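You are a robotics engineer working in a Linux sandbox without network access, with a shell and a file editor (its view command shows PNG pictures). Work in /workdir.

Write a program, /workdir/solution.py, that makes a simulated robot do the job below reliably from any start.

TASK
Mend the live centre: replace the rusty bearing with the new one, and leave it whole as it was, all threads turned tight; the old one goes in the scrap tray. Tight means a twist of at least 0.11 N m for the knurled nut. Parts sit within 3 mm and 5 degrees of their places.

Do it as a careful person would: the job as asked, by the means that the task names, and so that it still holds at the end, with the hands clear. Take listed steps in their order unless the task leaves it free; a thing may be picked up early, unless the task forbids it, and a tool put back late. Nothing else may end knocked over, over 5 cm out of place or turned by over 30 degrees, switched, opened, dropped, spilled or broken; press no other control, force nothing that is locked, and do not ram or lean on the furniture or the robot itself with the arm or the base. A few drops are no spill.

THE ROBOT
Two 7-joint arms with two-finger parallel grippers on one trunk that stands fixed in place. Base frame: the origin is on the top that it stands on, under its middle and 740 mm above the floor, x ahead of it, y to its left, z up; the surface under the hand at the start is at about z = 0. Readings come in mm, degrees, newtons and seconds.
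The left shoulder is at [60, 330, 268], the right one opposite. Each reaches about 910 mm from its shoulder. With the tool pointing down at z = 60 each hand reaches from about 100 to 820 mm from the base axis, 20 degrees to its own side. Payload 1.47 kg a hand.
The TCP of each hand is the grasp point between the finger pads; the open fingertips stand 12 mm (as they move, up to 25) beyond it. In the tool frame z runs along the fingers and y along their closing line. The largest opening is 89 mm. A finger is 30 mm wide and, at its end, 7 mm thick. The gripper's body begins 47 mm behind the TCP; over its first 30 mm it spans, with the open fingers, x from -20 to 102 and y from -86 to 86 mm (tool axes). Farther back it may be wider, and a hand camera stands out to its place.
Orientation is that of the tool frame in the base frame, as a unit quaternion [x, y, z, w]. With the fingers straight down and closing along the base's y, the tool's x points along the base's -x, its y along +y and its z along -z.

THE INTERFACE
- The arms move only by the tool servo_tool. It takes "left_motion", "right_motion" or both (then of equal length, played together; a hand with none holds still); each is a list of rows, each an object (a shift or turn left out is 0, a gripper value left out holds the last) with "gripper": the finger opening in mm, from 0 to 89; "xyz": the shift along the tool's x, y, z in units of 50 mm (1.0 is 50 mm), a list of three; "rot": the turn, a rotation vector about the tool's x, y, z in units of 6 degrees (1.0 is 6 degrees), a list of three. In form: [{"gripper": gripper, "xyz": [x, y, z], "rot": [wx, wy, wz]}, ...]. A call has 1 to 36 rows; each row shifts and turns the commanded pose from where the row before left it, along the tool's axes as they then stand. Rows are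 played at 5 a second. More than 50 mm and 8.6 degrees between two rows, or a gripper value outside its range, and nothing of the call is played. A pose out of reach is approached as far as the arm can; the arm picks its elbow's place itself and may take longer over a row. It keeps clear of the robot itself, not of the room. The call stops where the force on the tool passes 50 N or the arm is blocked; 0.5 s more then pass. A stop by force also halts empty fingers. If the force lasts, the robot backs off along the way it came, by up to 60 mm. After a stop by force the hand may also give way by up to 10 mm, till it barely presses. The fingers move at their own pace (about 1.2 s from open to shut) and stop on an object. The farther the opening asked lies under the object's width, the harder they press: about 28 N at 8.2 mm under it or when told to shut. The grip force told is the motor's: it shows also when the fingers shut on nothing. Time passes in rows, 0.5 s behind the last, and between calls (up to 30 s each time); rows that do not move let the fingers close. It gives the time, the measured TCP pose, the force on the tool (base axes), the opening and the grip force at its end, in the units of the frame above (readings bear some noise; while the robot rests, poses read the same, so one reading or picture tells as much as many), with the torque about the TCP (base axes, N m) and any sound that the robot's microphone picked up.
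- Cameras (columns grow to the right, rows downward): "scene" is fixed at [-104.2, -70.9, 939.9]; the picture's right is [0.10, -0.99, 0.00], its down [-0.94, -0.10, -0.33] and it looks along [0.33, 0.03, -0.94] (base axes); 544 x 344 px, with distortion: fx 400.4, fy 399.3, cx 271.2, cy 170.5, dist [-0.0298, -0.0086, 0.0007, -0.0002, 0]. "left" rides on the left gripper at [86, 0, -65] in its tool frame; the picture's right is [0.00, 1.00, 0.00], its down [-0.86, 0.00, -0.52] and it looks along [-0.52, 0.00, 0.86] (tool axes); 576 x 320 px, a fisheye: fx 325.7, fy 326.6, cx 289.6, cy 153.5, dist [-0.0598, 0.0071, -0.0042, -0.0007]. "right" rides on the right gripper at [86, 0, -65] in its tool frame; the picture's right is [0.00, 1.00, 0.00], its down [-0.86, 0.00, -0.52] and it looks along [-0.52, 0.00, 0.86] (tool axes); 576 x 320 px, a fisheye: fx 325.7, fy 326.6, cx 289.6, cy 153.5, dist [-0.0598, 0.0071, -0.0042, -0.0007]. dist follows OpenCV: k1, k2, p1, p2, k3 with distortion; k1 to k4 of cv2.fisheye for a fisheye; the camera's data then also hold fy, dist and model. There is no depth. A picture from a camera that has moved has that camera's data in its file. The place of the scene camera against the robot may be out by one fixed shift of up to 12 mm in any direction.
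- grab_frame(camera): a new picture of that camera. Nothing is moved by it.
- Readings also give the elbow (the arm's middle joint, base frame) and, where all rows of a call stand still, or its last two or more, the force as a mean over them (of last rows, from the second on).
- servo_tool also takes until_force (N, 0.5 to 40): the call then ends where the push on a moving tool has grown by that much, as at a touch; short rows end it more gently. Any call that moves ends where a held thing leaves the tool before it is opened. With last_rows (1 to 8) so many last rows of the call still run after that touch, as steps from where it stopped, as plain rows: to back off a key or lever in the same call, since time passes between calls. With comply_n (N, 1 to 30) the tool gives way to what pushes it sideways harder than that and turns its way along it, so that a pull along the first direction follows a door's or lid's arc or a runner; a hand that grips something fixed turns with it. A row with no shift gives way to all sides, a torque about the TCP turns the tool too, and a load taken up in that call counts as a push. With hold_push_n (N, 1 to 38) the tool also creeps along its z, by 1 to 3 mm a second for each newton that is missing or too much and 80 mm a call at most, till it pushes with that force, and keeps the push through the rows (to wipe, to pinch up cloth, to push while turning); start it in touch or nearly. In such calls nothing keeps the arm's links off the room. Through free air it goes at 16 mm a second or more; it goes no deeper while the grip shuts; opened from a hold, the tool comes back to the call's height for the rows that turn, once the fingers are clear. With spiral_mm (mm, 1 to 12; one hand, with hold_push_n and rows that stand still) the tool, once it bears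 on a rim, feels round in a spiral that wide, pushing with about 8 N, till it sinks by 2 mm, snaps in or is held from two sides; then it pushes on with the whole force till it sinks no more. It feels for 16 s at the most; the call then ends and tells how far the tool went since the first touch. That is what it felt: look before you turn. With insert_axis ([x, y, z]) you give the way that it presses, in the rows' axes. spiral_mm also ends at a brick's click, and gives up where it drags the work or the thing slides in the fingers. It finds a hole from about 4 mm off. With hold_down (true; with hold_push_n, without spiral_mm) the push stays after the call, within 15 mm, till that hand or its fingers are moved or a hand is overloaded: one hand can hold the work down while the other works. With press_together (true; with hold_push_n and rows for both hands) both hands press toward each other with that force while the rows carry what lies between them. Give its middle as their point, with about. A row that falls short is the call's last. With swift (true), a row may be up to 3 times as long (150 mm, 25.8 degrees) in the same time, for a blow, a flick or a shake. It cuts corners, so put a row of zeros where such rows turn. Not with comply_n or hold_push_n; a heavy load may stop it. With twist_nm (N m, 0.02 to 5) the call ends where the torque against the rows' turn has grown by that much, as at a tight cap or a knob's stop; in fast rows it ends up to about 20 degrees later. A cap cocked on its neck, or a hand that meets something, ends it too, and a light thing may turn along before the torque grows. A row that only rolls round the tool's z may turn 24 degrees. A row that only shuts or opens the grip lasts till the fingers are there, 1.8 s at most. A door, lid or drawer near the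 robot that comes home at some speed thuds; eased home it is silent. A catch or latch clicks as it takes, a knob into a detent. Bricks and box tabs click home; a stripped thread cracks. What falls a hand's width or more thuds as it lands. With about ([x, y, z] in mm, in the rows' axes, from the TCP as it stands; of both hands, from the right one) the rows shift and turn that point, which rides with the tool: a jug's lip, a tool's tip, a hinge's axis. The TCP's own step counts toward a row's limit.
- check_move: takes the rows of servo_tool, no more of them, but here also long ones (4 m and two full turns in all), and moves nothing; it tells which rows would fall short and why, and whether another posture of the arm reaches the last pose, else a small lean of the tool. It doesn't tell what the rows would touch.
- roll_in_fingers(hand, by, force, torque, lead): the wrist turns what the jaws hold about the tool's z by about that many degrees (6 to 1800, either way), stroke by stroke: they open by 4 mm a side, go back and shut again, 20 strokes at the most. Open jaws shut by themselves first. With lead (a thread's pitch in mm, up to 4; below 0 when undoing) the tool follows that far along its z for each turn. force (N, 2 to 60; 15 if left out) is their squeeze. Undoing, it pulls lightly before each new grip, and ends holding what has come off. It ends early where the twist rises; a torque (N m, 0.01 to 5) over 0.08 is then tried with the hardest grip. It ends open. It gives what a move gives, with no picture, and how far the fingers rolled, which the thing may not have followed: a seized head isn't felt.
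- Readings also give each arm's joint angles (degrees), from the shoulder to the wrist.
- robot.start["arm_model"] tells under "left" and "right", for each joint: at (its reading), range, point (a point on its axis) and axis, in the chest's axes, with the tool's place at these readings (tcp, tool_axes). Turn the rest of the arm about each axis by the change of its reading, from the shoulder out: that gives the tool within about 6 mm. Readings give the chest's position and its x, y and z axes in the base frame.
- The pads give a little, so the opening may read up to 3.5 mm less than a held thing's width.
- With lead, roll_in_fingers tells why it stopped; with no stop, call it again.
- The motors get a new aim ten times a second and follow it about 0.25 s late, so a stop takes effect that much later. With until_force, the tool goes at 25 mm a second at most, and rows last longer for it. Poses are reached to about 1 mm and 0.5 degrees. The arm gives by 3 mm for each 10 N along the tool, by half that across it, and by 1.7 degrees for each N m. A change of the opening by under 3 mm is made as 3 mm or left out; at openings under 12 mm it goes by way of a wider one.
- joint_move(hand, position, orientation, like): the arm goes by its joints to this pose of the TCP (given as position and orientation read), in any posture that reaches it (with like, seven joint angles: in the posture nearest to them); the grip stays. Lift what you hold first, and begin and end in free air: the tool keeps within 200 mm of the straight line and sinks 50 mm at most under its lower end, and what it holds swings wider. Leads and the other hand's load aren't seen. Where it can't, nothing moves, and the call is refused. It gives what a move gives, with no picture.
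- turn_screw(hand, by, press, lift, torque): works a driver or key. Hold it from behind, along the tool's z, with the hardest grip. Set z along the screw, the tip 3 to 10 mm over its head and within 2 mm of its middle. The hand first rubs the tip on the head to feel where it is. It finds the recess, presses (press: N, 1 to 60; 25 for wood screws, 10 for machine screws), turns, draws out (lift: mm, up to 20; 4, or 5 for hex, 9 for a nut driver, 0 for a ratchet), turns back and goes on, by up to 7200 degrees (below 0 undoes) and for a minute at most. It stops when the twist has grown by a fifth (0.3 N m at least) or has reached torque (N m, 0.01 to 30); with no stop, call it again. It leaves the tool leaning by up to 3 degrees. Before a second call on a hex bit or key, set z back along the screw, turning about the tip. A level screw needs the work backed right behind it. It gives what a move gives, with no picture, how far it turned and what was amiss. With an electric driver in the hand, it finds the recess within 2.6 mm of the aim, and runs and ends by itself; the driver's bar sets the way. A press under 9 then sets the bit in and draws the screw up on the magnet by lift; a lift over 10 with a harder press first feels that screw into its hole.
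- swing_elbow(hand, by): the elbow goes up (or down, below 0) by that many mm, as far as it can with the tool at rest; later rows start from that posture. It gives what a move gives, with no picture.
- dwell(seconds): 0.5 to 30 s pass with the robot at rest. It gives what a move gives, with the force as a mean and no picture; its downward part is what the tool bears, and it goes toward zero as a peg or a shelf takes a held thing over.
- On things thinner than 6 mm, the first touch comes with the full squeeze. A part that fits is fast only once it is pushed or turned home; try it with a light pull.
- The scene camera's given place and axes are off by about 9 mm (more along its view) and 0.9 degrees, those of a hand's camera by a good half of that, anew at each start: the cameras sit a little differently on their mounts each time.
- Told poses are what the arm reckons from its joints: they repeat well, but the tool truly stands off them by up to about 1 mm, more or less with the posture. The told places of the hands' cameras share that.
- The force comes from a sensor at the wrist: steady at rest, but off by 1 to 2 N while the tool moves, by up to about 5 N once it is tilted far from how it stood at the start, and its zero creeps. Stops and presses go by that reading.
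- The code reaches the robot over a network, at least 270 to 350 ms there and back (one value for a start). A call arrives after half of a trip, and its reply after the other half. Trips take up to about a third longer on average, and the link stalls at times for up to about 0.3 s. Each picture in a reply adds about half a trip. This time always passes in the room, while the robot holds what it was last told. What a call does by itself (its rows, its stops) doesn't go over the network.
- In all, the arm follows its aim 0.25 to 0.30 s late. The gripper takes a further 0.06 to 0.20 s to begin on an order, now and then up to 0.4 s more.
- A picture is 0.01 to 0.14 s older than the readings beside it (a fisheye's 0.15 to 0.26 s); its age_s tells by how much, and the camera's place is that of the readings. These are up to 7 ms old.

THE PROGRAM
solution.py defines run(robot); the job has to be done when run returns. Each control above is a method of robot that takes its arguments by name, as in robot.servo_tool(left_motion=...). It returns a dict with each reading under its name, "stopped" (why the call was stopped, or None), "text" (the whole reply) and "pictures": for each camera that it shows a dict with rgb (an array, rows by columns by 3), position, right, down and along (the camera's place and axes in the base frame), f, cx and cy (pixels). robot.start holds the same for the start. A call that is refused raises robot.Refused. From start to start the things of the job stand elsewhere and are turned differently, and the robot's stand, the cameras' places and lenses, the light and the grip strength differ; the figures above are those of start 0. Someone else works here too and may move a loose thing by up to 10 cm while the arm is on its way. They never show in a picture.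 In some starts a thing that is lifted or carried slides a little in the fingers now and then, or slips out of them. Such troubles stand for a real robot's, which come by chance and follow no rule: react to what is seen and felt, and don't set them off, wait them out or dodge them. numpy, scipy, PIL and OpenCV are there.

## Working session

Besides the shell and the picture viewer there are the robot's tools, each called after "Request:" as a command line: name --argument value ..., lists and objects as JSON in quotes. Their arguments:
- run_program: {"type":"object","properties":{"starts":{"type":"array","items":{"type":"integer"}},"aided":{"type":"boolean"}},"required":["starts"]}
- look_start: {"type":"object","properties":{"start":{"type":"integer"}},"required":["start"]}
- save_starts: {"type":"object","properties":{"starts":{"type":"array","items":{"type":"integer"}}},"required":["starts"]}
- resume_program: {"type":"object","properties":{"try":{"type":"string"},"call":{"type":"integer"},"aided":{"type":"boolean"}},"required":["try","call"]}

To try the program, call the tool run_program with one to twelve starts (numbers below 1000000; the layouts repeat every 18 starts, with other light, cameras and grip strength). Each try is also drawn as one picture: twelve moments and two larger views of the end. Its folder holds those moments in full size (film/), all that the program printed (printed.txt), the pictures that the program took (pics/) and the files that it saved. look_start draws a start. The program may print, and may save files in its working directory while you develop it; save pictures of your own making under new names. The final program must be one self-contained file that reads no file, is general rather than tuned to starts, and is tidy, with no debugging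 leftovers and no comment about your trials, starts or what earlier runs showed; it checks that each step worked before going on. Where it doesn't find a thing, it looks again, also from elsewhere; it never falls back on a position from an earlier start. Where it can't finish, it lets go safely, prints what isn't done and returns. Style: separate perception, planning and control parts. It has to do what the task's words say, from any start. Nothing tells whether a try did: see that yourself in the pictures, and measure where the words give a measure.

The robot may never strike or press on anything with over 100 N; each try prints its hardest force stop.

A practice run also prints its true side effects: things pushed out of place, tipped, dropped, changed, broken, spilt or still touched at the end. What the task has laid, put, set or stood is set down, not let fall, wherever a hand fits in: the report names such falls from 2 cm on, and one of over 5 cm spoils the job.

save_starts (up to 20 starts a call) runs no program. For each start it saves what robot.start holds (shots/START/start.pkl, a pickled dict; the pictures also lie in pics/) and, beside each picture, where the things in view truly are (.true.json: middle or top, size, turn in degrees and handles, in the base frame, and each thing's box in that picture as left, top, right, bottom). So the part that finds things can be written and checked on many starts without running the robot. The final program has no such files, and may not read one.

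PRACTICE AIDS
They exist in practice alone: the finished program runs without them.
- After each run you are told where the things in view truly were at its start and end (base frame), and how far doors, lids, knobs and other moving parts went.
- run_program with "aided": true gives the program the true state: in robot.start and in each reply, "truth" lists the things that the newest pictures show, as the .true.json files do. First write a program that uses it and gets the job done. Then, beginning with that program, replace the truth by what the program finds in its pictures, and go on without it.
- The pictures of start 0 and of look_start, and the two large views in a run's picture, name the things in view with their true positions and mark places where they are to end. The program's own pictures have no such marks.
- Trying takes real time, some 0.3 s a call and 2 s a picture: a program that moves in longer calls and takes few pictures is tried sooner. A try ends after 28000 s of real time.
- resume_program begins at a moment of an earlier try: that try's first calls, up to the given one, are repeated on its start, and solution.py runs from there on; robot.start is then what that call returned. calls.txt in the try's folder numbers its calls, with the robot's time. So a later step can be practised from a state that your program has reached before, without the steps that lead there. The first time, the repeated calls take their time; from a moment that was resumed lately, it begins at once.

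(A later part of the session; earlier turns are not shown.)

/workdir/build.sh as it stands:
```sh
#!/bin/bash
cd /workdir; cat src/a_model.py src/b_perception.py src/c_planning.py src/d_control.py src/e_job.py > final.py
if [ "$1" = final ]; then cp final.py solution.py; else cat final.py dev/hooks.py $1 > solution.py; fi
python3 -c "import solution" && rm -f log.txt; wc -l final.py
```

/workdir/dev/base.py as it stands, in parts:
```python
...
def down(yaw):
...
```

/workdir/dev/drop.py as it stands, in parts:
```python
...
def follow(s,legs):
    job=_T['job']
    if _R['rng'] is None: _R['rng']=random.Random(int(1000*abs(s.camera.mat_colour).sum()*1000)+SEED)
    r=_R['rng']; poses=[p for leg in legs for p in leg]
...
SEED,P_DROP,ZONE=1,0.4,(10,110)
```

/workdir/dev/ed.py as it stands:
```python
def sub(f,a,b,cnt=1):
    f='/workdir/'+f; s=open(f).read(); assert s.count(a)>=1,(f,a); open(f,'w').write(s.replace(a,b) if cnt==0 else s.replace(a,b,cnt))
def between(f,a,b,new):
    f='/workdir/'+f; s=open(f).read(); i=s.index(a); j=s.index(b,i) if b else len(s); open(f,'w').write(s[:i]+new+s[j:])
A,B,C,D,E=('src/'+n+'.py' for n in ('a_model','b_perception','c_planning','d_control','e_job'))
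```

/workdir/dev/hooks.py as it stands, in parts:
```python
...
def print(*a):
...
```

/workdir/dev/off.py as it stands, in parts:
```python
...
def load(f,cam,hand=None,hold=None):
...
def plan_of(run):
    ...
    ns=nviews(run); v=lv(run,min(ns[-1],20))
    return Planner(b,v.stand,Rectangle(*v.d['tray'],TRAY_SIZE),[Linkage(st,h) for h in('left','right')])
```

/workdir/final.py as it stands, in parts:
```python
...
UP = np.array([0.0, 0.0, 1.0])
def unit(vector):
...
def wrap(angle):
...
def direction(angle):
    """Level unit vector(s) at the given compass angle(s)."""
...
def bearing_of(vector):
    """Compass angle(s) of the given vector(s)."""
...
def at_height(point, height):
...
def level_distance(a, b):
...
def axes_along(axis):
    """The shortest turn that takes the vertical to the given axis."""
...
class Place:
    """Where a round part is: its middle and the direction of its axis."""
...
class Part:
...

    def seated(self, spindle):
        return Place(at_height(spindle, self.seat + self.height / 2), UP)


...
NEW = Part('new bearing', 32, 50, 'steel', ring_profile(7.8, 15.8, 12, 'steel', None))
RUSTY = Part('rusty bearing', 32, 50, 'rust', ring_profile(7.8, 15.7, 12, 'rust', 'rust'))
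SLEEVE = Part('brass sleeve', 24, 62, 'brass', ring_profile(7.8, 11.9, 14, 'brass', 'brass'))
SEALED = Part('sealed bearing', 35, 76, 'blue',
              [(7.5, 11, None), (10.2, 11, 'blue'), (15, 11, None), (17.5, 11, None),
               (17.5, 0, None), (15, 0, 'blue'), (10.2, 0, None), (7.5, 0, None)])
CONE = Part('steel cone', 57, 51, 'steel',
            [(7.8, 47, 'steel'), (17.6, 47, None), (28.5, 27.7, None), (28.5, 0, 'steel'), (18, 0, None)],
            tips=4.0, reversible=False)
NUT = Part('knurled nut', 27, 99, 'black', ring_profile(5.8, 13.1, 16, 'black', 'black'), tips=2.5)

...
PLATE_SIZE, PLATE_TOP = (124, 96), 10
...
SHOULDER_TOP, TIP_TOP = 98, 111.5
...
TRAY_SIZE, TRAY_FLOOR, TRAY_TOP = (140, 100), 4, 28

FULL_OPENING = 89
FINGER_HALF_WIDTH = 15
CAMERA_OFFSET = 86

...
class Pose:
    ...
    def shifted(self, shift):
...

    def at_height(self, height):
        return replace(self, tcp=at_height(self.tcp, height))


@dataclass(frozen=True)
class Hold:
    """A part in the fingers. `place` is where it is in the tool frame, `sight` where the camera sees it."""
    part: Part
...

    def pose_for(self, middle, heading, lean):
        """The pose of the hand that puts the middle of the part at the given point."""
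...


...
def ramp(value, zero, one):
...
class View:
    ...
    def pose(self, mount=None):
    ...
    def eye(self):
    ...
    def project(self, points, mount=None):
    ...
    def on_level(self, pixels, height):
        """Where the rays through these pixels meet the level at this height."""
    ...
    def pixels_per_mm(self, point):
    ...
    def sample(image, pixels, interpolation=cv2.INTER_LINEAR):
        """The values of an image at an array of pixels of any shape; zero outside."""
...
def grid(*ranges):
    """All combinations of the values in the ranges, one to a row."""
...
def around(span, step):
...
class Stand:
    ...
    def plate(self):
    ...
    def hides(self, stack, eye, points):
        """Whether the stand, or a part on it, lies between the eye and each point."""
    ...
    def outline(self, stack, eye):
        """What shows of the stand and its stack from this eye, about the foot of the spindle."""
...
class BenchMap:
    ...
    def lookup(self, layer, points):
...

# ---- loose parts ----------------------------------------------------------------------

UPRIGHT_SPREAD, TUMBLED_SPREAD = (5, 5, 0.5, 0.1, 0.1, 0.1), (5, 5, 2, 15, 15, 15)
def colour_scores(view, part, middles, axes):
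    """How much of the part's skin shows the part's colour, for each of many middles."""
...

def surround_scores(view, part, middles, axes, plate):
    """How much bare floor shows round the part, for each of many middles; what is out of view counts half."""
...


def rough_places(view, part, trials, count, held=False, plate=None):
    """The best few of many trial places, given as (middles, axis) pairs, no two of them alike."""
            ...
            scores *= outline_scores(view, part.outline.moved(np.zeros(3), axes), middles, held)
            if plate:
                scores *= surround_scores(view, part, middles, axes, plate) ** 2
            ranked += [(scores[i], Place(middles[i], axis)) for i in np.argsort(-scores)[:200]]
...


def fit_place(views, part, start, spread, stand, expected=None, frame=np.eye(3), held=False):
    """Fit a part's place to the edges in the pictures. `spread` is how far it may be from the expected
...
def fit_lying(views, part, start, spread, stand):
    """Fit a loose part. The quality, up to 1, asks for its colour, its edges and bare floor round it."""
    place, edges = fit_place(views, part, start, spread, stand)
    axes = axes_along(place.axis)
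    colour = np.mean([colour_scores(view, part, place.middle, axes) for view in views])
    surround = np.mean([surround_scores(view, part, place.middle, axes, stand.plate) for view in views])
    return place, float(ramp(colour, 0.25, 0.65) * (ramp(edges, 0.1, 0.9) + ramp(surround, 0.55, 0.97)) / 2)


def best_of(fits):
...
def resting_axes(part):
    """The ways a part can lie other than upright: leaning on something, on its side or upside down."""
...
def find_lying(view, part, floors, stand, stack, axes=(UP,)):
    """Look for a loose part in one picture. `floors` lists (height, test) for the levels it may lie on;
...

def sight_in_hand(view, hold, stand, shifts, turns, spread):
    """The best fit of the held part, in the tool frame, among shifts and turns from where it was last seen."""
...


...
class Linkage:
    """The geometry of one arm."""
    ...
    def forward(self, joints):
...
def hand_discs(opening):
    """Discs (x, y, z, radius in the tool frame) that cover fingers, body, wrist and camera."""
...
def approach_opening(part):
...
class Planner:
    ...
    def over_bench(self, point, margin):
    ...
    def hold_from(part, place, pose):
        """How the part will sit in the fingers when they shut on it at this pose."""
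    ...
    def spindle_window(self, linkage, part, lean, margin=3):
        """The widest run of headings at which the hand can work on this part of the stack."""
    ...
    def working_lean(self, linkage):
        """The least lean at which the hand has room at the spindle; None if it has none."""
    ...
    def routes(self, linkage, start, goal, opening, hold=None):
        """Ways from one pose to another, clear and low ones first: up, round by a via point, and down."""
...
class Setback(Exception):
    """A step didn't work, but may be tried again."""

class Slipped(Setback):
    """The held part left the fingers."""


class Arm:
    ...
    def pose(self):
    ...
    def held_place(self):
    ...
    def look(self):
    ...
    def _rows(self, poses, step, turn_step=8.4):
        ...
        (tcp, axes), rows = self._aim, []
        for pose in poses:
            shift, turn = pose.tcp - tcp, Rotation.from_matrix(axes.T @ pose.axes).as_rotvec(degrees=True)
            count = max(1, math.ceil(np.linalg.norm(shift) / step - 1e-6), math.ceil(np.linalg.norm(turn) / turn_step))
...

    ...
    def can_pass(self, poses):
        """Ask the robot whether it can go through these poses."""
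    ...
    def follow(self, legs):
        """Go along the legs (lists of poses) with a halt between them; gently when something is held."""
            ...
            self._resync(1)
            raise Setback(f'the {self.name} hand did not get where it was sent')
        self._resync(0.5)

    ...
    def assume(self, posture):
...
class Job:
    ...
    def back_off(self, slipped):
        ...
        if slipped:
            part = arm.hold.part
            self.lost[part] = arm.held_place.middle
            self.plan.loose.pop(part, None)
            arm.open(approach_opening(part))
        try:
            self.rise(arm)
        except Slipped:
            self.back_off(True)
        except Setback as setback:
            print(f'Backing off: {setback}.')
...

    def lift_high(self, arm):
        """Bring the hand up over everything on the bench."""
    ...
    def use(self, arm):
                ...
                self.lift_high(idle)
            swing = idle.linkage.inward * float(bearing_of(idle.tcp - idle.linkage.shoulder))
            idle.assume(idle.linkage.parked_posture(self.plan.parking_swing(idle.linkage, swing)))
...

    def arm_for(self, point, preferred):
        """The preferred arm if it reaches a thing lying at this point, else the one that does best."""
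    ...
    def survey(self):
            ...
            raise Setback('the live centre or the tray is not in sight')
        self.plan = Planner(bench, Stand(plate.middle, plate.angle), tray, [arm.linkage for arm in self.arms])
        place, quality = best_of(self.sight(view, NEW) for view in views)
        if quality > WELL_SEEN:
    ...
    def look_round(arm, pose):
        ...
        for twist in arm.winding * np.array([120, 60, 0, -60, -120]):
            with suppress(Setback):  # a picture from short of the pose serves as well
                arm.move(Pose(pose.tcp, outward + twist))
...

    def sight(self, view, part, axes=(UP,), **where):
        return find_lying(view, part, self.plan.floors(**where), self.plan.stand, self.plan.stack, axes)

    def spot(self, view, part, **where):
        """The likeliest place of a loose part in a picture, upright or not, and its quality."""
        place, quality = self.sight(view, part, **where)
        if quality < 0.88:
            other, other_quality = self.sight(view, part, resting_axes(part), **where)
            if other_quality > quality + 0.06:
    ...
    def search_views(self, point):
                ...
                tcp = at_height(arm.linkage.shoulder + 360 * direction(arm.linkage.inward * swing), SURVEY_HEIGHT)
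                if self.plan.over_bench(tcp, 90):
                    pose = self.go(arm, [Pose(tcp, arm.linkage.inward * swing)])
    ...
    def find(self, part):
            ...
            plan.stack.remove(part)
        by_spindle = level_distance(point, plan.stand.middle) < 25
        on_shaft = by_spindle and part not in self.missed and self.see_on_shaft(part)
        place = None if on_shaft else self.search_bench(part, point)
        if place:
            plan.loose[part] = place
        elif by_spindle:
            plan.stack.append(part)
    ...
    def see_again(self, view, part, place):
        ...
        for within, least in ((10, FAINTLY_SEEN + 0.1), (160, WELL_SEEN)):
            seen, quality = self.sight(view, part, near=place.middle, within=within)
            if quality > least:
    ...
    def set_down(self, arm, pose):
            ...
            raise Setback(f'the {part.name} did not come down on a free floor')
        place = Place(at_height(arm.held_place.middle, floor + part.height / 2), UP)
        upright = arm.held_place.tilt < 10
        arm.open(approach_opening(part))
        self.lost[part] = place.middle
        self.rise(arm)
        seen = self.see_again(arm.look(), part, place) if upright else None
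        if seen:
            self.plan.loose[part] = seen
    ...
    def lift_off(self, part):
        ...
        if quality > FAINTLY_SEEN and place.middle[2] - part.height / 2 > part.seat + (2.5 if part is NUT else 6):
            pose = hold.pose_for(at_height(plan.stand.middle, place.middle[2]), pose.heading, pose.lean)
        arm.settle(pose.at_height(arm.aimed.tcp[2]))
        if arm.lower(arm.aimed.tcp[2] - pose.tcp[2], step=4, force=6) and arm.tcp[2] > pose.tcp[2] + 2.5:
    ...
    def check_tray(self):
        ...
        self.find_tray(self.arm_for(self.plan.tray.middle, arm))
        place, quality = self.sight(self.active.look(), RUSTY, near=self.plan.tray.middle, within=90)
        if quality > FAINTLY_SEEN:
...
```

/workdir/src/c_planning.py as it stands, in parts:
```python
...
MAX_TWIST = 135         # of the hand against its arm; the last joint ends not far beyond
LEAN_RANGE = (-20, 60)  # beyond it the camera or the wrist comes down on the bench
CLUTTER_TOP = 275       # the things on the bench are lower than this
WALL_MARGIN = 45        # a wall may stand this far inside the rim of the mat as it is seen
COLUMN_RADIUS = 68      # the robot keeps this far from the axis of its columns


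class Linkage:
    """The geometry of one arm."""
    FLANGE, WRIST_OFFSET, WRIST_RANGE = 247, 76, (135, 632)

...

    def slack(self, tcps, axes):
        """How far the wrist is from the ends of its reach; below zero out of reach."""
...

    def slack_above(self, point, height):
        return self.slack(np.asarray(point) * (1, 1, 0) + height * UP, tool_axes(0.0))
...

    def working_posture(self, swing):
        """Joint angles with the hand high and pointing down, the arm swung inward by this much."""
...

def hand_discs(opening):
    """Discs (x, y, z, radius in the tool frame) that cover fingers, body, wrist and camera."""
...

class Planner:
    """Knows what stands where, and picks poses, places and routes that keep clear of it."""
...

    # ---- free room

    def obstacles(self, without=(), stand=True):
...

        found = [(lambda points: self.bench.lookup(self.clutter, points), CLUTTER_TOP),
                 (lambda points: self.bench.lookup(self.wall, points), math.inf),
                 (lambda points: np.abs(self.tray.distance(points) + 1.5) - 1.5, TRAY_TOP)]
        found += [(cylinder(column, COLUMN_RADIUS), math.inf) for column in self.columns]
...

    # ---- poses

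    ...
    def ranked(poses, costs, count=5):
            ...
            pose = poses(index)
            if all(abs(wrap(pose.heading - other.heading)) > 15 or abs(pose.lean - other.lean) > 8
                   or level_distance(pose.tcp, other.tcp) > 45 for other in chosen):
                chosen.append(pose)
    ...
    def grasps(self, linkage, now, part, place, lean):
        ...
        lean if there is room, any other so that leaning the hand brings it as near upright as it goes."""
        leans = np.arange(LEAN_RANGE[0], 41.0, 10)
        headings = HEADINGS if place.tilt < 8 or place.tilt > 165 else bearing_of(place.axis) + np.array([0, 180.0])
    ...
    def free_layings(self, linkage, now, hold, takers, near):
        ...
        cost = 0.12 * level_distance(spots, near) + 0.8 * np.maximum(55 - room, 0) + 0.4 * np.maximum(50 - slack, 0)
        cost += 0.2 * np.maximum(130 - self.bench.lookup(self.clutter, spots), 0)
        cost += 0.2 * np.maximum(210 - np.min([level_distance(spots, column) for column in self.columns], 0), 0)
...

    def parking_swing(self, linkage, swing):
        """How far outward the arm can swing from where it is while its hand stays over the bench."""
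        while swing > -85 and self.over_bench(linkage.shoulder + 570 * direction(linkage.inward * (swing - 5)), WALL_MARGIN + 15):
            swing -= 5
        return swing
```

```bash
cd /workdir && cat > dev/p3.py <<'E'
exec(open('/workdir/dev/off.py').read())
st=pickle.load(open('/workdir/shots/0/start.pkl','rb'))
lk=Linkage(st,'left')
for q2,q4 in ((-6,93),(-15,100),(-20,105),(-25,108),(-25,100),(-20,98)):
    q=np.array([0,q2,0,q4,0,180-q4-q2,0.])
    tcp,ax=lk.forward(q)
    d=hand_discs(89); c=tcp+d[:,:3]@ax.T
    print(q,'r',level_distance(tcp,lk.shoulder).round(),'z',tcp[2].round(),'tool z',ax[:,2],'max r',(level_distance(c,lk.shoulder)+d[:,3]).max().round())
E
python3 dev/p3.py; grep -n "clearance\|reversible\|self.lost\|\.floors\|fit_lying\|find_lying" src/*.py | cut -c1-170
```

```text
[ 0. -6.  0. 93.  0. 93.  0.] r 436.0 z 413.0 tool z [ 0.  0. -1.] max r 548.0
[  0. -15.   0. 100.   0.  95.   0.] r 385.0 z 425.0 tool z [ 0.  0. -1.] max r 497.0
[  0. -20.   0. 105.   0.  95.   0.] r 360.0 z 422.0 tool z [ 0.  0. -1.] max r 472.0
[  0. -25.   0. 108.   0.  97.   0.] r 330.0 z 428.0 tool z [ 0.  0. -1.] max r 442.0
[  0. -25.   0. 100.   0. 105.   0.] r 310.0 z 472.0 tool z [ 0.  0. -1.] max r 422.0
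[  0. -20.   0.  98.   0. 102.   0.] r 344.0 z 461.0 tool z [ 0.  0. -1.] max r 456.0
src/a_model.py:109:    def __init__(self, name, width, seat, colour, profile, tips=2.0, reversible=True):
src/a_model.py:112:        self.reversible = reversible
src/a_model.py:143:            tips=4.0, reversible=False)
src/b_perception.py:377:def fit_lying(views, part, start, spread, stand):
src/b_perception.py:392:    tilts = (25, 55, 90) if part.reversible else (20, 90, 120)
src/b_perception.py:394:            for tilt in tilts for angle in np.arange(0.0, 180 if tilt == 90 and part.reversible else 360, 30 if tilt < 40 else 18)]
src/b_perception.py:395:    return axes + ([] if part.reversible else [-UP])
src/b_perception.py:398:def find_lying(view, part, floors, stand, stack, axes=(UP,)):
src/b_perception.py:412:    return best_of(fit_lying([view], part, place, spread, stand) for place in rough_places(view, part, trials, count, plate=stand.plate))
src/c_planning.py:136:    def clearance(self, tcps, axes, opening, hold=None, headroom=1.0, **which):
src/c_planning.py:169:        room, slack = self.clearance(tcps, axes, opening, **which), linkage.slack(tcps, axes)
src/c_planning.py:229:        if part.reversible and not -65 < math.degrees(math.atan2(axis[0], -axis[2])) <= 115:
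src/c_planning.py:269:        good = np.all([(self.clearance(tcps, axes, part.width + 10, stand=False) > margin) & (linkage.slack(tcps, axes) > 0)
src/c_planning.py:298:            return self.clearance(tcps, axes, opening, hold, headroom=6), linkage.slack(tcps, axes)
src/e_job.py:24:        self.lost = {}       # part -> the point where it left the fingers
src/e_job.py:63:            self.lost[part] = arm.held_place.middle
src/e_job.py:81:                self.lost[part] = arm.tcp
src/e_job.py:172:            self.lost[NEW] = plate.middle
src/e_job.py:209:        return find_lying(view, part, self.plan.floors(**where), self.plan.stand, self.plan.stack, axes)
src/e_job.py:230:        return best_of(fit_lying(views, part, start, TUMBLED_SPREAD, self.plan.stand) for start in starts if start)
src/e_job.py:263:        plan, point = self.plan, self.lost[part]
src/e_job.py:277:        del self.lost[part]
src/e_job.py:313:                self.lost[part] = plan.loose.pop(part).middle
src/e_job.py:333:            seen, quality = fit_lying([view], part, place, (2, 2, 1, 2, 2, 2), self.plan.stand)
src/e_job.py:363:        self.lost[part] = place.middle
src/e_job.py:368:            del self.lost[part]
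src/e_job.py:396:            self.lost[part] = plan.stand.middle
src/e_job.py:402:            self.lost[part] = plan.stand.middle
src/e_job.py:424:        if part in self.lost:
src/e_job.py:452:            if part in self.lost:
src/e_job.py:475:                    if RUSTY in self.lost:
src/e_job.py:504:            self.lost[RUSTY] = self.plan.tray.middle
src/e_job.py:612:        if NUT not in plan.stack or NUT in self.lost:
src/e_job.py:639:            self.lost[NUT] = self.plan.stand.middle
src/e_job.py:661:                        self.lost[NUT] = self.plan.stand.middle
```

```bash
cd /workdir && cp -r src dev/src_bak1 && cat > /tmp/e.py <<'EOF'
exec(open('/workdir/dev/ed.py').read())
# ---- model
sub(A,'''    def __init__(self, name, width, seat, colour, profile, tips=2.0, reversible=True):
        self.name, self.width, self.seat, self.colour = name, width, seat, colour
        self.tips = tips  # how far above its underside the fingertips end
        self.reversible = reversible
''','''    def __init__(self, name, width, seat, colour, profile, tips=2.0, symmetric=True, one_way=False):
        self.name, self.width, self.seat, self.colour = name, width, seat, colour
        self.tips = tips            # how far above its underside the fingertips end
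        self.symmetric = symmetric  # it looks the same from both ends
        self.one_way = one_way      # it fits only the right way up
''')
sub(A,"tips=4.0, reversible=False)","tips=4.0, symmetric=False, one_way=True)")
sub(A,"'black', 'black'), tips=2.5)","'black', 'black'), tips=2.5, one_way=True)")
sub(A,'''    def seated(self, spindle):''','''    def oriented(self, place, last):
        """Where looks don't tell its ends apart, it is taken to point the way nearest to how it last did."""
        turned = self.symmetric and self.one_way and place.axis @ last.axis < 0
        return Place(place.middle, -place.axis) if turned else place

    def seated(self, spindle):''')
sub(A,'''    def at_height(self, height):
        return replace(self, tcp=at_height(self.tcp, height))
''','''    def at_height(self, height):
        return replace(self, tcp=at_height(self.tcp, height))

    def is_like(self, other):
        return (abs(wrap(self.heading - other.heading)) <= 15 and abs(self.lean - other.lean) <= 8
                and np.linalg.norm(self.tcp - other.tcp) <= 45)
''')
sub(A,'''FULL_OPENING = 89
''','''FULL_OPENING = 89
COLUMN_RADIUS = 68  # the robot keeps this far from the axis of its columns
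''')
# ---- perception
sub(B,'''# ---- loose parts ----------------------------------------------------------------------
''','''class Scene:
    """What is known to stand where. `clutter` and `wall` are plans of the distance to each."""
    WALL_MARGIN = 45  # a wall may stand this far inside the rim of the mat as it is seen

    def __init__(self, bench, stand, tray, shoulders):
        self.bench, self.stand, self.tray = bench, stand, tray
        self.columns = [*shoulders, np.zeros(3)]
        self.stack = [RUSTY, SLEEVE, SEALED, CONE, NUT]
        self.loose = {}    # part -> its place on the bench
        self.blocked = []  # points where something unseen was felt
        known = (stand.plate.distance(bench.cells) < 25) | (tray.distance(bench.cells) < 25)
        for shoulder in shoulders:
            known |= level_distance(bench.cells, shoulder) < COLUMN_RADIUS + 25
        _, labels, stats, _ = cv2.connectedComponentsWithStats((bench.mat | known).astype(np.uint8))
        free = labels == 1 + np.argmax(stats[1:, cv2.CC_STAT_AREA])
        _, labels, stats, _ = cv2.connectedComponentsWithStats((~free).astype(np.uint8))
        free |= (stats[:, cv2.CC_STAT_AREA] * bench.CELL ** 2 < 1500)[labels]
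        self.clutter = cv2.distanceTransform(free.astype(np.uint8), cv2.DIST_L2, 5) * bench.CELL - bench.CELL
        airy = free | np.any([level_distance(bench.cells, column) < 200 for column in self.columns], 0)
        airy = cv2.fillConvexPoly(np.zeros(bench.SHAPE, np.uint8), cv2.convexHull(cv2.findNonZero(airy.astype(np.uint8))), 1)
        self.wall = cv2.distanceTransform(airy, cv2.DIST_L2, 5) * bench.CELL - self.WALL_MARGIN

    def to_clutter(self, points):
        return self.bench.lookup(self.clutter, points)

    def to_wall(self, points):
        return self.bench.lookup(self.wall, points)

    def floor_at(self, points):
        """The height of what a loose part would lie on at each point; NaN where none can lie."""
        to_plate, to_axis = self.stand.plate.distance(points), level_distance(points, self.stand.middle)
        to_columns = np.min([level_distance(points, column) for column in self.columns[:2]], 0)
        return np.select([(to_axis < 25) | (to_columns < 60) | (self.to_clutter(points) <= 0), to_plate < 0, self.tray.distance(points) < 0],
                         [math.nan, PLATE_TOP, TRAY_FLOOR], 0)

    def is_taken(self, points, part):
        """Whether another part is known to lie at each point."""
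        return np.any([level_distance(points, place.middle) < other.radius + 3
                       for other, place in self.loose.items() if other is not part], 0)


# ---- loose parts ----------------------------------------------------------------------
''')
sub(B,'''    def floor_at(self, points):
        """The height of what a loose part would lie on at each point; NaN where none can lie."""
        to_plate, to_axis = self.stand.plate.distance(points), level_distance(points, self.stand.middle)
        to_columns = np.min([level_distance(points, column) for column in self.columns[:2]], 0)
        return np.select([(to_axis < 25) | (to_columns < 60) | (self.to_clutter(points) <= 0), to_plate < 0, self.tray.distance(points) < 0],
                         [math.nan, PLATE_TOP, TRAY_FLOOR], 0)

    def is_taken(self, points, part):
        """Whether another part is known to lie at each point."""
        return np.any([level_distance(points, place.middle) < other.radius + 3
                       for other, place in self.loose.items() if other is not part], 0)
''','''    def may_lie(self, part, points, floor):
        """Whether the part could lie at each point, on the floor of this height: mat, tray or plate."""
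        to_plate = self.stand.plate.distance(points)
        on_floor = {0: (to_plate > -8) & (self.to_clutter(points) > 0),
                    TRAY_FLOOR: self.tray.distance(points) < 0,
                    PLATE_TOP: to_plate < 4}[floor]
        taken = [(self.stand.middle, 25), *((column, 60) for column in self.columns[:2]),
                 *((place.middle, other.radius + 3) for other, place in self.loose.items() if other is not part)]
        return on_floor & np.all([level_distance(points, middle) > radius for middle, radius in taken], 0)
''')
between(B,'def surround_scores(','def rough_places(','''def surround_scores(view, part, middles, axes, scene):
    """How much bare floor shows round the part, for each of many middles; what is hidden counts half."""
    pixels = view.project(middles[..., None, :] + part.outline.points[::2] @ axes.T)
    outward = direction(np.arange(18) * 20.0)[:, :2]
    ring = np.take_along_axis(pixels, np.argmax(pixels @ outward.T, -2)[..., None], -2)
    ring = ring + outward * (2.5 + 3 * view.pixels_per_mm(middles))[..., None, None]
    floor = np.where(scene.stand.plate.distance(view.on_level(ring, PLATE_TOP)) < 3, 1 - view.sample(view.colours[part.colour], ring),
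                     np.maximum(view.sample(view.colours['mat'], ring), view.sample(view.colours['red'], ring)))
    floor = np.maximum(floor, 0.5 * (scene.to_clutter(view.on_level(ring, 0)) < 4))
    shown = view.sample(view.beyond_hand, ring)
    return (shown * floor + 0.5 * (1 - shown)).mean(-1)


''')
sub(B,"count, held=False, plate=None):","count, held=False, scene=None):")
sub(B,'''            if plate:
                scores *= surround_scores(view, part, middles, axes, plate) ** 2''','''            if scene:
                scores *= surround_scores(view, part, middles, axes, scene) ** 2''')
sub(B,"def fit_lying(views, part, start, spread, stand):","def fit_lying(views, part, start, spread, scene):")
sub(B,"place, edges = fit_place(views, part, start, spread, stand)","place, edges = fit_place(views, part, start, spread, scene.stand)")
sub(B,"axes, stand.plate) for view in views])","axes, scene) for view in views])")
sub(B,"part.reversible","part.symmetric",0)
between(B,'def find_lying(','def sight_in_hand(','''def find_lying(view, part, scene, axes=(UP,), near=np.zeros(2), within=math.inf):
    """Look in one picture for a loose part that lies with one of these axes."""
    colour = cv2.blur(view.colours[part.colour] * view.beyond_hand, (3, 3))
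    reach = 2 * round(part.radius * view.pixels_per_mm(at_height(view.tcp, 0))) + 1
    rows, columns = np.nonzero(cv2.dilate(colour, np.ones((reach, reach), np.uint8))[::2, ::2] > 0.5)
    trials = []
    for floor in (0, TRAY_FLOOR, PLATE_TOP) if len(rows) else ():
        pixels = 2.0 * np.c_[columns, rows]
        points = view.on_level(pixels, floor + part.height / 2)
        keep = (scene.may_lie(part, points, floor) & (level_distance(points, near) < within)
                & (level_distance(points, view.eye) < 1.8 * view.eye[2]))
        pixels = pixels[keep][~scene.stand.hides(scene.stack, view.eye, points[keep])]
        trials += [(view.on_level(pixels, floor + part.depth(axis)), axis) for axis in axes if len(pixels)]
    spread, count = (UPRIGHT_SPREAD, 3) if len(axes) == 1 else (TUMBLED_SPREAD, 8)
    return best_of(fit_lying([view], part, place, spread, scene) for place in rough_places(view, part, trials, count, scene=scene))


def find_on_shaft(view, part, stand):
    """Look for a part anywhere along the spindle, or else hanging askew on its thin end."""
    def best(trials, spread):
        fits = [fit_place([view], part, place, spread, stand) for place in rough_places(view, part, trials, 3)]
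        return best_of((place, edges * float(ramp(colour_scores(view, part, place.middle, axes_along(place.axis)), 0.15, 0.5)))
                       for place, edges in fits)

    foot = at_height(stand.middle, part.height / 2)
    place, quality = best([(foot + grid(around(1, 1), around(1, 1), np.arange(part.seat, TIP_TOP + 1, 0.8)), UP)], (0.3, 0.3, 3, 1, 1, 0.1))
    if quality < 0.6 and part is not NUT:
        middles = foot + grid(around(3, 1), around(3, 1), np.arange(SHOULDER_TOP - 7, SHOULDER_TOP + 3, 1.2))
        askew, askew_quality = best([(middles, unit(UP + 0.25 * side)) for side in direction(np.arange(0.0, 360, 45))], (1, 1, 2, 6, 6, 0.1))
        if askew_quality > max(quality + 0.2, 0.5):
            return askew, askew_quality
    return place, quality


''')
# ---- planning
sub(C,'''LEAN_RANGE = (-20, 60)  # beyond it the camera or the wrist comes down on the bench
CLUTTER_TOP = 275       # the things on the bench are lower than this
WALL_MARGIN = 45        # a wall may stand this far inside the rim of the mat as it is seen
COLUMN_RADIUS = 68      # the robot keeps this far from the axis of its columns
''','''LEAN_RANGE = (-25, 50)  # beyond it the camera or the wrist comes down on the bench
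CLUTTER_TOP = 275       # the things on the bench are lower than this
READY_SWING = 30        # of an arm that is about to work, inward from straight ahead
''')
sub(C,"FLANGE, WRIST_OFFSET, WRIST_RANGE = 247, 76, (135, 632)","FLANGE, WRIST_OFFSET, WRIST_RADIUS, WRIST_RANGE = 247, 76, 60, (135, 632)")
between(C,"    def slack(self, tcps, axes):","    def slack_above",'''    def swing(self, tcp):
        return self.inward * float(bearing_of(tcp - self.shoulder))

    def wrist(self, tcps, axes):
        along = axes[..., 2]
        flange = tcps - self.FLANGE * along - self.shoulder
        return self.shoulder + flange - self.WRIST_OFFSET * unit(flange - along * (flange * along).sum(-1, keepdims=True))

    def slack(self, tcps, axes):
        """How far the wrist is from the ends of its reach; below zero out of reach."""
        distance = np.linalg.norm(self.wrist(tcps, axes) - self.shoulder, axis=-1)
        return np.minimum(distance - self.WRIST_RANGE[0], self.WRIST_RANGE[1] - distance)

''')
between(C,"    def working_posture(self, swing):","def hand_discs",'''
def ready_posture():
    """Joint angles with the hand high over the bench and pointing down."""
    return np.array([READY_SWING, -22, 0, 106, 0, 96, 0.0])


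def folded_posture(swing):
    """Joint angles with the hand drawn up and in, and the bulge of the shoulder turned away from the bench."""
    first = min(swing + 160, 105)
    return np.array([first, -6, swing - first, 40, 0, 140 + 6 * math.cos(math.radians(swing - first)), 0])


''')
between(C,"class Planner:","    # ---- free room",'''class Planner(Scene):
    """Picks poses, places and routes that keep clear of what is in the scene."""
    parked_hand = None  # where the idle hand hangs

''')
sub(C,'''[(lambda points: self.bench.lookup(self.clutter, points), CLUTTER_TOP),
                 (lambda points: self.bench.lookup(self.wall, points), math.inf),
                 (lambda''','''[(self.to_clutter, CLUTTER_TOP), (self.to_wall, math.inf),
                 (lambda''')
between(C,"    def clearance(self","    # ---- poses",'''    def clearance(self, linkage, tcps, axes, opening, hold=None, headroom=1.0, **which):
        """The least level distance between hand or wrist and anything that reaches up or down to them."""
        discs = hand_discs(opening)
        centres = tcps[..., None, :] + np.einsum('...ij,dj->...di', axes, discs[:, :3])
        radii = discs[:, 3]
        bottoms = centres[..., 2] - radii * np.abs(axes[..., 2, 0])[..., None]
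        bodies = [(linkage.wrist(tcps, axes), linkage.WRIST_RADIUS, linkage.WRIST_RADIUS)]
        if hold:
            bodies.append((tcps + axes @ hold.place.middle, hold.part.radius, hold.part.depth(unit(hold.place.axis * (1, 1, -1)))))
        for middles, radius, depth in bodies:
            centres, radii = np.concatenate([centres, middles[..., None, :]], -2), np.append(radii, radius)
            bottoms = np.concatenate([bottoms, middles[..., 2:] - depth], -1)
        rooms = [np.where(bottoms < top + headroom, distance(centres) - radii, 500) for distance, top in self.obstacles(**which)]
        if self.parked_hand is not None:
            rooms.append(np.where(centres[..., 2] + 130 > self.parked_hand[2], level_distance(centres, self.parked_hand) - 110 - radii, 500))
        return np.min(rooms, (0, -1))

''')
sub(C,"self.clearance(tcps, axes,","self.clearance(linkage, tcps, axes,",0)
sub(C,'''            if all(abs(wrap(pose.heading - other.heading)) > 15 or abs(pose.lean - other.lean) > 8
                   or level_distance(pose.tcp, other.tcp) > 45 for other in chosen):''','''            if not any(map(pose.is_like, chosen)):''')
sub(C,"leans = np.arange(LEAN_RANGE[0], 41.0, 10)","leans = [LEAN_RANGE[0], -10, 0, 10, 20, 30, 40]")
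sub(C,"if part.reversible and not -65 < math.degrees(math.atan2(axis[0], -axis[2])) <= 115:","if not part.one_way and abs(wrap(math.degrees(math.atan2(axis[0], -axis[2])) - np.mean(LEAN_RANGE))) > 90:")
sub(C,"self.bench.lookup(self.clutter, spots)","self.to_clutter(spots)")
between(C,"    def parking_swing",None,'''    def parking_swing(self, linkage, swing):
        """How far outward the folded arm can swing from here while its hand stays over the bench."""
        discs = hand_discs(FULL_OPENING)
        while swing > -85:
            tcp, axes = linkage.forward(folded_posture(swing - 5))
            if (self.to_wall(tcp + discs[:, :3] @ axes.T) < discs[:, 3]).any():
                break
            swing -= 5
        return swing
''')
EOF
python3 /tmp/e.py && sed -n 1,60p src/c_planning.py | head -80
```

```text
# ======================================================================================
# Planning: where the hands can go, and by which way
# ======================================================================================

HEADINGS = np.arange(0.0, 360, 10)
MAX_TWIST = 135         # of the hand against its arm; the last joint ends not far beyond
LEAN_RANGE = (-25, 50)  # beyond it the camera or the wrist comes down on the bench
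CLUTTER_TOP = 275       # the things on the bench are lower than this
READY_SWING = 30        # of an arm that is about to work, inward from straight ahead


class Linkage:
    """The geometry of one arm."""
    FLANGE, WRIST_OFFSET, WRIST_RADIUS, WRIST_RANGE = 247, 76, 60, (135, 632)

    def __init__(self, start, name):
        model = start['arm_model'][name]
        chest, axes = np.array(start['chest position']), np.array(start['chest axes'])
        self.rest = np.array(model['at'])
        self.points, self.hinges = np.array(model['point']) @ axes + chest, unit(np.array(model['axis']) @ axes)
        self.tcp = np.array(model['tcp']) @ axes + chest
        self.tool = Rotation.from_matrix((np.array(model['tool_axes']) @ axes).T).as_matrix()
        self.shoulder = self.points[1]
        self.inward = self.hinges[0][2]  # the compass sense in which the first joint counts

    def forward(self, joints):
        tcp, axes = self.tcp, self.tool
        for point, hinge, angle in reversed(list(zip(self.points, self.hinges, joints - self.rest))):
            turn = turn_matrix(hinge * angle)
            tcp, axes = point + turn @ (tcp - point), turn @ axes
        return tcp, axes

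    def twist(self, tcp, heading):
        return wrap(heading - bearing_of(tcp - self.shoulder))

    def swing(self, tcp):
        return self.inward * float(bearing_of(tcp - self.shoulder))

    def wrist(self, tcps, axes):
        along = axes[..., 2]
        flange = tcps - self.FLANGE * along - self.shoulder
        return self.shoulder + flange - self.WRIST_OFFSET * unit(flange - along * (flange * along).sum(-1, keepdims=True))

    def slack(self, tcps, axes):
        """How far the wrist is from the ends of its reach; below zero out of reach."""
        distance = np.linalg.norm(self.wrist(tcps, axes) - self.shoulder, axis=-1)
        return np.minimum(distance - self.WRIST_RANGE[0], self.WRIST_RANGE[1] - distance)

    def slack_above(self, point, height):
        return self.slack(np.asarray(point) * (1, 1, 0) + height * UP, tool_axes(0.0))

    def sweep(self, start, goal, count=12):
        """Poses from start to goal that go round the arm's own column and keep its twist in range."""
        def polar(pose):
            offset = pose.tcp - self.shoulder
            return np.array([np.hypot(*offset[:2]), bearing_of(offset), offset[2], self.twist(pose.tcp, pose.heading), pose.lean])

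        return [Pose(self.shoulder + radius * direction(angle) + height * UP, angle + twist, lean)
```

```bash
cd /workdir && cat > /tmp/e.py <<'EOF'
exec(open('/workdir/dev/ed.py').read())
sub(E,'''        self.lost = {}       # part -> the point where it left the fingers
        self.missed = set()  # parts that the fingers looked for on the spindle in vain
''','''        self.lost = {}       # part -> the place where it was last known to be
        self.missed = set()  # parts that the fingers looked for on the spindle in vain
        self.dead_ends = []  # poses that a hand was stopped on its way to
''')
sub(E,"self.lost[part] = arm.held_place.middle\n","self.lost[part] = arm.held_place\n")
sub(E,'''                part = arm.hold.part
                arm.open(approach_opening(part))
                self.lost[part] = arm.tcp
''','''                self.lost[arm.hold.part] = arm.held_place
                arm.open(approach_opening(arm.hold.part))
''')
between(E,"        for pose in poses:\n            stop =","    def lift_high",'''        for pose in sorted(poses, key=lambda pose: sum(map(pose.is_like, self.dead_ends))):
            stop = pose.shifted(above * UP)
            for legs, _ in zip(self.plan.routes(arm.linkage, arm.aimed, stop, float(arm.opening), arm.hold), range(3)):
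                if arm.can_pass([*legs[0], *legs[1], stop, pose]):
                    try:
                        arm.follow(legs)
                    except Stopped:
                        self.dead_ends.append(pose)
                        raise
                    return pose
        raise Setback(f'the {arm.name} hand finds no way to where it is needed')

''')
between(E,"            swing = idle.linkage.inward * float(bearing_of(idle.tcp","    def arm_for",'''            swing = idle.linkage.swing(idle.tcp)
            idle.assume(folded_posture(swing))
            idle.assume(folded_posture(self.plan.parking_swing(idle.linkage, swing)))
            idle.parked, self.plan.parked_hand = True, idle.tcp
        if arm.parked:
            arm.assume(folded_posture(READY_SWING))
            arm.assume(ready_posture())
            arm.parked = False
        self.active = arm

''')
sub(E,"tray, [arm.linkage for arm in self.arms])","tray, [arm.linkage.shoulder for arm in self.arms])")
sub(E,"best_of(self.sight(view, NEW) for view in views)","best_of(find_lying(view, NEW, self.plan) for view in views)")
sub(E,"self.lost[NEW] = plate.middle","self.lost[NEW] = Place(plate.middle + 100 * direction(0.0), UP)")
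between(E,"    def sight(self, view","    def spot(",'')
sub(E,"self.sight(view, part, **where)","find_lying(view, part, self.plan, **where)")
sub(E,"self.sight(view, part, resting_axes(part), **where)","find_lying(view, part, self.plan, resting_axes(part), **where)")
sub(E,"TUMBLED_SPREAD, self.plan.stand)","TUMBLED_SPREAD, self.plan)")
sub(E,"if self.plan.over_bench(tcp, 90):","if self.plan.to_wall(tcp) > 100:")
sub(E,'''        plan, point = self.plan, self.lost[part]
''','''        plan, last = self.plan, self.lost[part]
''')
sub(E,'''        by_spindle = level_distance(point, plan.stand.middle) < 25
''','''        by_spindle = level_distance(last.middle, plan.stand.middle) < (130 if last.middle[2] > SHOULDER_TOP else 25)
''')
sub(E,'''self.search_bench(part, point)
        if place:
            plan.loose[part] = place
''','''self.search_bench(part, last.middle)
        if place:
            plan.loose[part] = part.oriented(place, last)
''')
sub(E,'''                self.lost[part] = plan.loose.pop(part).middle
''','''                self.lost[part] = plan.loose.pop(part)
''')
sub(E,"(2, 2, 1, 2, 2, 2), self.plan.stand)","(2, 2, 1, 2, 2, 2), self.plan)")
sub(E,"self.sight(view, part, near=place.middle, within=within)","find_lying(view, part, self.plan, near=place.middle, within=within)")
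sub(E,'''        place = Place(at_height(arm.held_place.middle, floor + part.height / 2), UP)
        upright = arm.held_place.tilt < 10
        arm.open(approach_opening(part))
        self.lost[part] = place.middle
        self.rise(arm)
        seen = self.see_again(arm.look(), part, place) if upright else None
''','''        released = self.lost[part] = arm.held_place
        arm.open(approach_opening(part))
        self.rise(arm)
        standing = Place(at_height(released.middle, floor + part.height / 2), UP)
        seen = self.see_again(arm.look(), part, standing) if released.tilt < 22 else None
''')
sub(E,"self.lost[part] = plan.stand.middle","self.lost[part] = part.seated(plan.stand.middle)",0)
sub(E,"self.lost[NUT] = self.plan.stand.middle","self.lost[NUT] = NUT.seated(self.plan.stand.middle)",0)
sub(E,"self.lost[RUSTY] = self.plan.tray.middle","self.lost[RUSTY] = Place(self.plan.tray.middle, UP)")
sub(E,"self.sight(self.active.look(), RUSTY, near","find_lying(self.active.look(), RUSTY, self.plan, near")
sub(E,'''            pose = hold.pose_for(at_height(plan.stand.middle, place.middle[2]), pose.heading, pose.lean)
''','''            pose = hold.pose_for(at_height(place.middle if place.tilt > 6 else plan.stand.middle, place.middle[2]), pose.heading, pose.lean)
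            hold = plan.hold_from(part, place, pose) if place.tilt > 6 else hold
''')
sub(E,'''        self.rise(arm)
        self.lay_aside(arm)
        raise Setback(f'the {part.name} does not go down the spindle')
''','''        if part is NUT and arm.held_bottom < depth - 2:  # it met no thread, so it is upside down
            arm.hold = arm.hold.upended()
        self.rise(arm)
        self.lay_aside(arm)
        raise Setback(f'the {part.name} does not go down the spindle')
''')
sub(A,'''    def pose_for(self, middle, heading, lean):''','''    def upended(self):
        return Hold(self.part, *(place and Place(place.middle, -place.axis) for place in (self.place, self.sight)))

    def pose_for(self, middle, heading, lean):''')
sub(D,'''class Slipped(Setback):''','''class Stopped(Setback):
    """A move in what seemed free air ended early."""


class Slipped(Setback):''')
sub(D,"raise Setback(f'the {self.name} hand did not get where it was sent')","raise Stopped(f'the {self.name} hand did not get where it was sent')")
sub(E,"with suppress(Setback):  # a picture","with suppress(Stopped):  # a picture")
sub('dev/off.py',"[Linkage(st,h) for h in('left','right')])","[Linkage(st,h).shoulder for h in('left','right')])")
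sub('dev/drop.py',"random.Random(int(1000*abs(s.camera.mat_colour).sum()*1000)+SEED)","random.Random(int(1000*abs(np.array(s.robot.start['pictures']['scene']['position'])).sum())+int(s.robot.start['pictures']['left']['rgb'].sum())+SEED)")
EOF
python3 /tmp/e.py && ./build.sh && grep -n "over_bench\|\.sight(\|self.rim\|working_posture\|parked_posture" final.py
```

```text
1905 final.py
```

```bash
cd /workdir && cat > /tmp/e.py <<'EOF'
exec(open('/workdir/dev/ed.py').read())
sub(E,'''        if part is NUT and arm.held_bottom < depth - 2:  # it met no thread, so it is upside down
            arm.hold = arm.hold.upended()
        self.rise(arm)
        self.lay_aside(arm)
        raise''','''        met_no_thread = part is NUT and arm.held_bottom < depth - 2
        self.rise(arm)
        self.lay_aside(arm)
        if met_no_thread and NUT in self.plan.loose:
            self.plan.loose[NUT] = Place(self.plan.loose[NUT].middle, -UP)
            raise Setback('the nut is upside down')
        raise''')
sub(A,'''    def upended(self):
        return Hold(self.part, *(place and Place(place.middle, -place.axis) for place in (self.place, self.sight)))

''','')
EOF
python3 /tmp/e.py && ./build.sh && cat > dev/p4.py <<'E'
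exec(open('/workdir/dev/off.py').read())
for r in sorted(glob.glob('/workdir/runs/02[01]_*')+glob.glob('/workdir/runs/018_*')):
    k=int(r.split('start')[-1])%18
    try: p=plan_of(r)
    except Exception as e: print(r,'--'); continue
    st=pickle.load(open(f'/workdir/shots/{k}/start.pkl','rb')); o=[]
    for h in('left','right'):
        lk=Linkage(st,h); ln=p.working_lean(lk)
        w=p.spindle_window(lk,NUT,ln or 0.); w2=p.spindle_window(lk,CONE,ln or 0.)
        o.append((h[0],p.parking_swing(lk,30),ln,len(w),len(w2),int(p.clearance(lk,*lk.forward(ready_posture()),89))))
    print(k,o)
E
python3 dev/p4.py
```

```text
1904 final.py
0 [('l', -50, 0.0, 45, 45, 143), ('r', -35, 0.0, 45, 45, 143)]
11 [('l', -85, None, 0, 0, 143), ('r', 10, -10.0, 15, 12, 143)]
2 [('l', -40, 0.0, 45, 45, 143), ('r', 20, 0.0, 45, 45, 79)]
6 [('l', -5, 0.0, 45, 45, 143), ('r', -85, 0.0, 45, 45, 143)]
1 [('l', -15, 0.0, 45, 45, 143), ('r', -75, 0.0, 45, 45, 143)]
10 [('l', 10, 0.0, 36, 36, 143), ('r', -85, -10.0, 21, 21, 143)]
13 [('l', -85, None, 0, 0, 143), ('r', 5, -10.0, 15, 13, 143)]
2 [('l', -40, 0.0, 45, 45, 143), ('r', 20, 0.0, 45, 45, 79)]
3 [('l', -80, 0.0, 45, 45, 143), ('r', -10, 0.0, 45, 45, 143)]
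7 [('l', -85, -10.0, 23, 23, 143), ('r', -5, 0.0, 31, 31, 143)]
12 [('l', -45, 0.0, 45, 45, 143), ('r', -35, 0.0, 45, 45, 143)]
/workdir/runs/021_start14 --
15 [('l', -5, 0.0, 45, 45, 143), ('r', -85, 0.0, 45, 45, 143)]
16 [('l', -85, 0.0, 45, 45, 143), ('r', -10, 0.0, 45, 45, 143)]
17 [('l', -40, 0.0, 41, 41, 143), ('r', -40, 0.0, 40, 40, 143)]
4 [('l', -85, 0.0, 45, 45, 143), ('r', -10, 0.0, 45, 45, 143)]
8 [('l', -40, 0.0, 41, 41, 143), ('r', -40, 0.0, 40, 40, 143)]
9 [('l', -45, 0.0, 45, 45, 143), ('r', -35, 0.0, 45, 45, 143)]
```

```bash
cd /workdir && sed -i 's/^SEED,P_DROP,ZONE=.*/SEED,P_DROP,ZONE=2,0.3,(10,110)/' dev/drop.py && ./build.sh dev/drop.py
```

```text
1904 final.py
```

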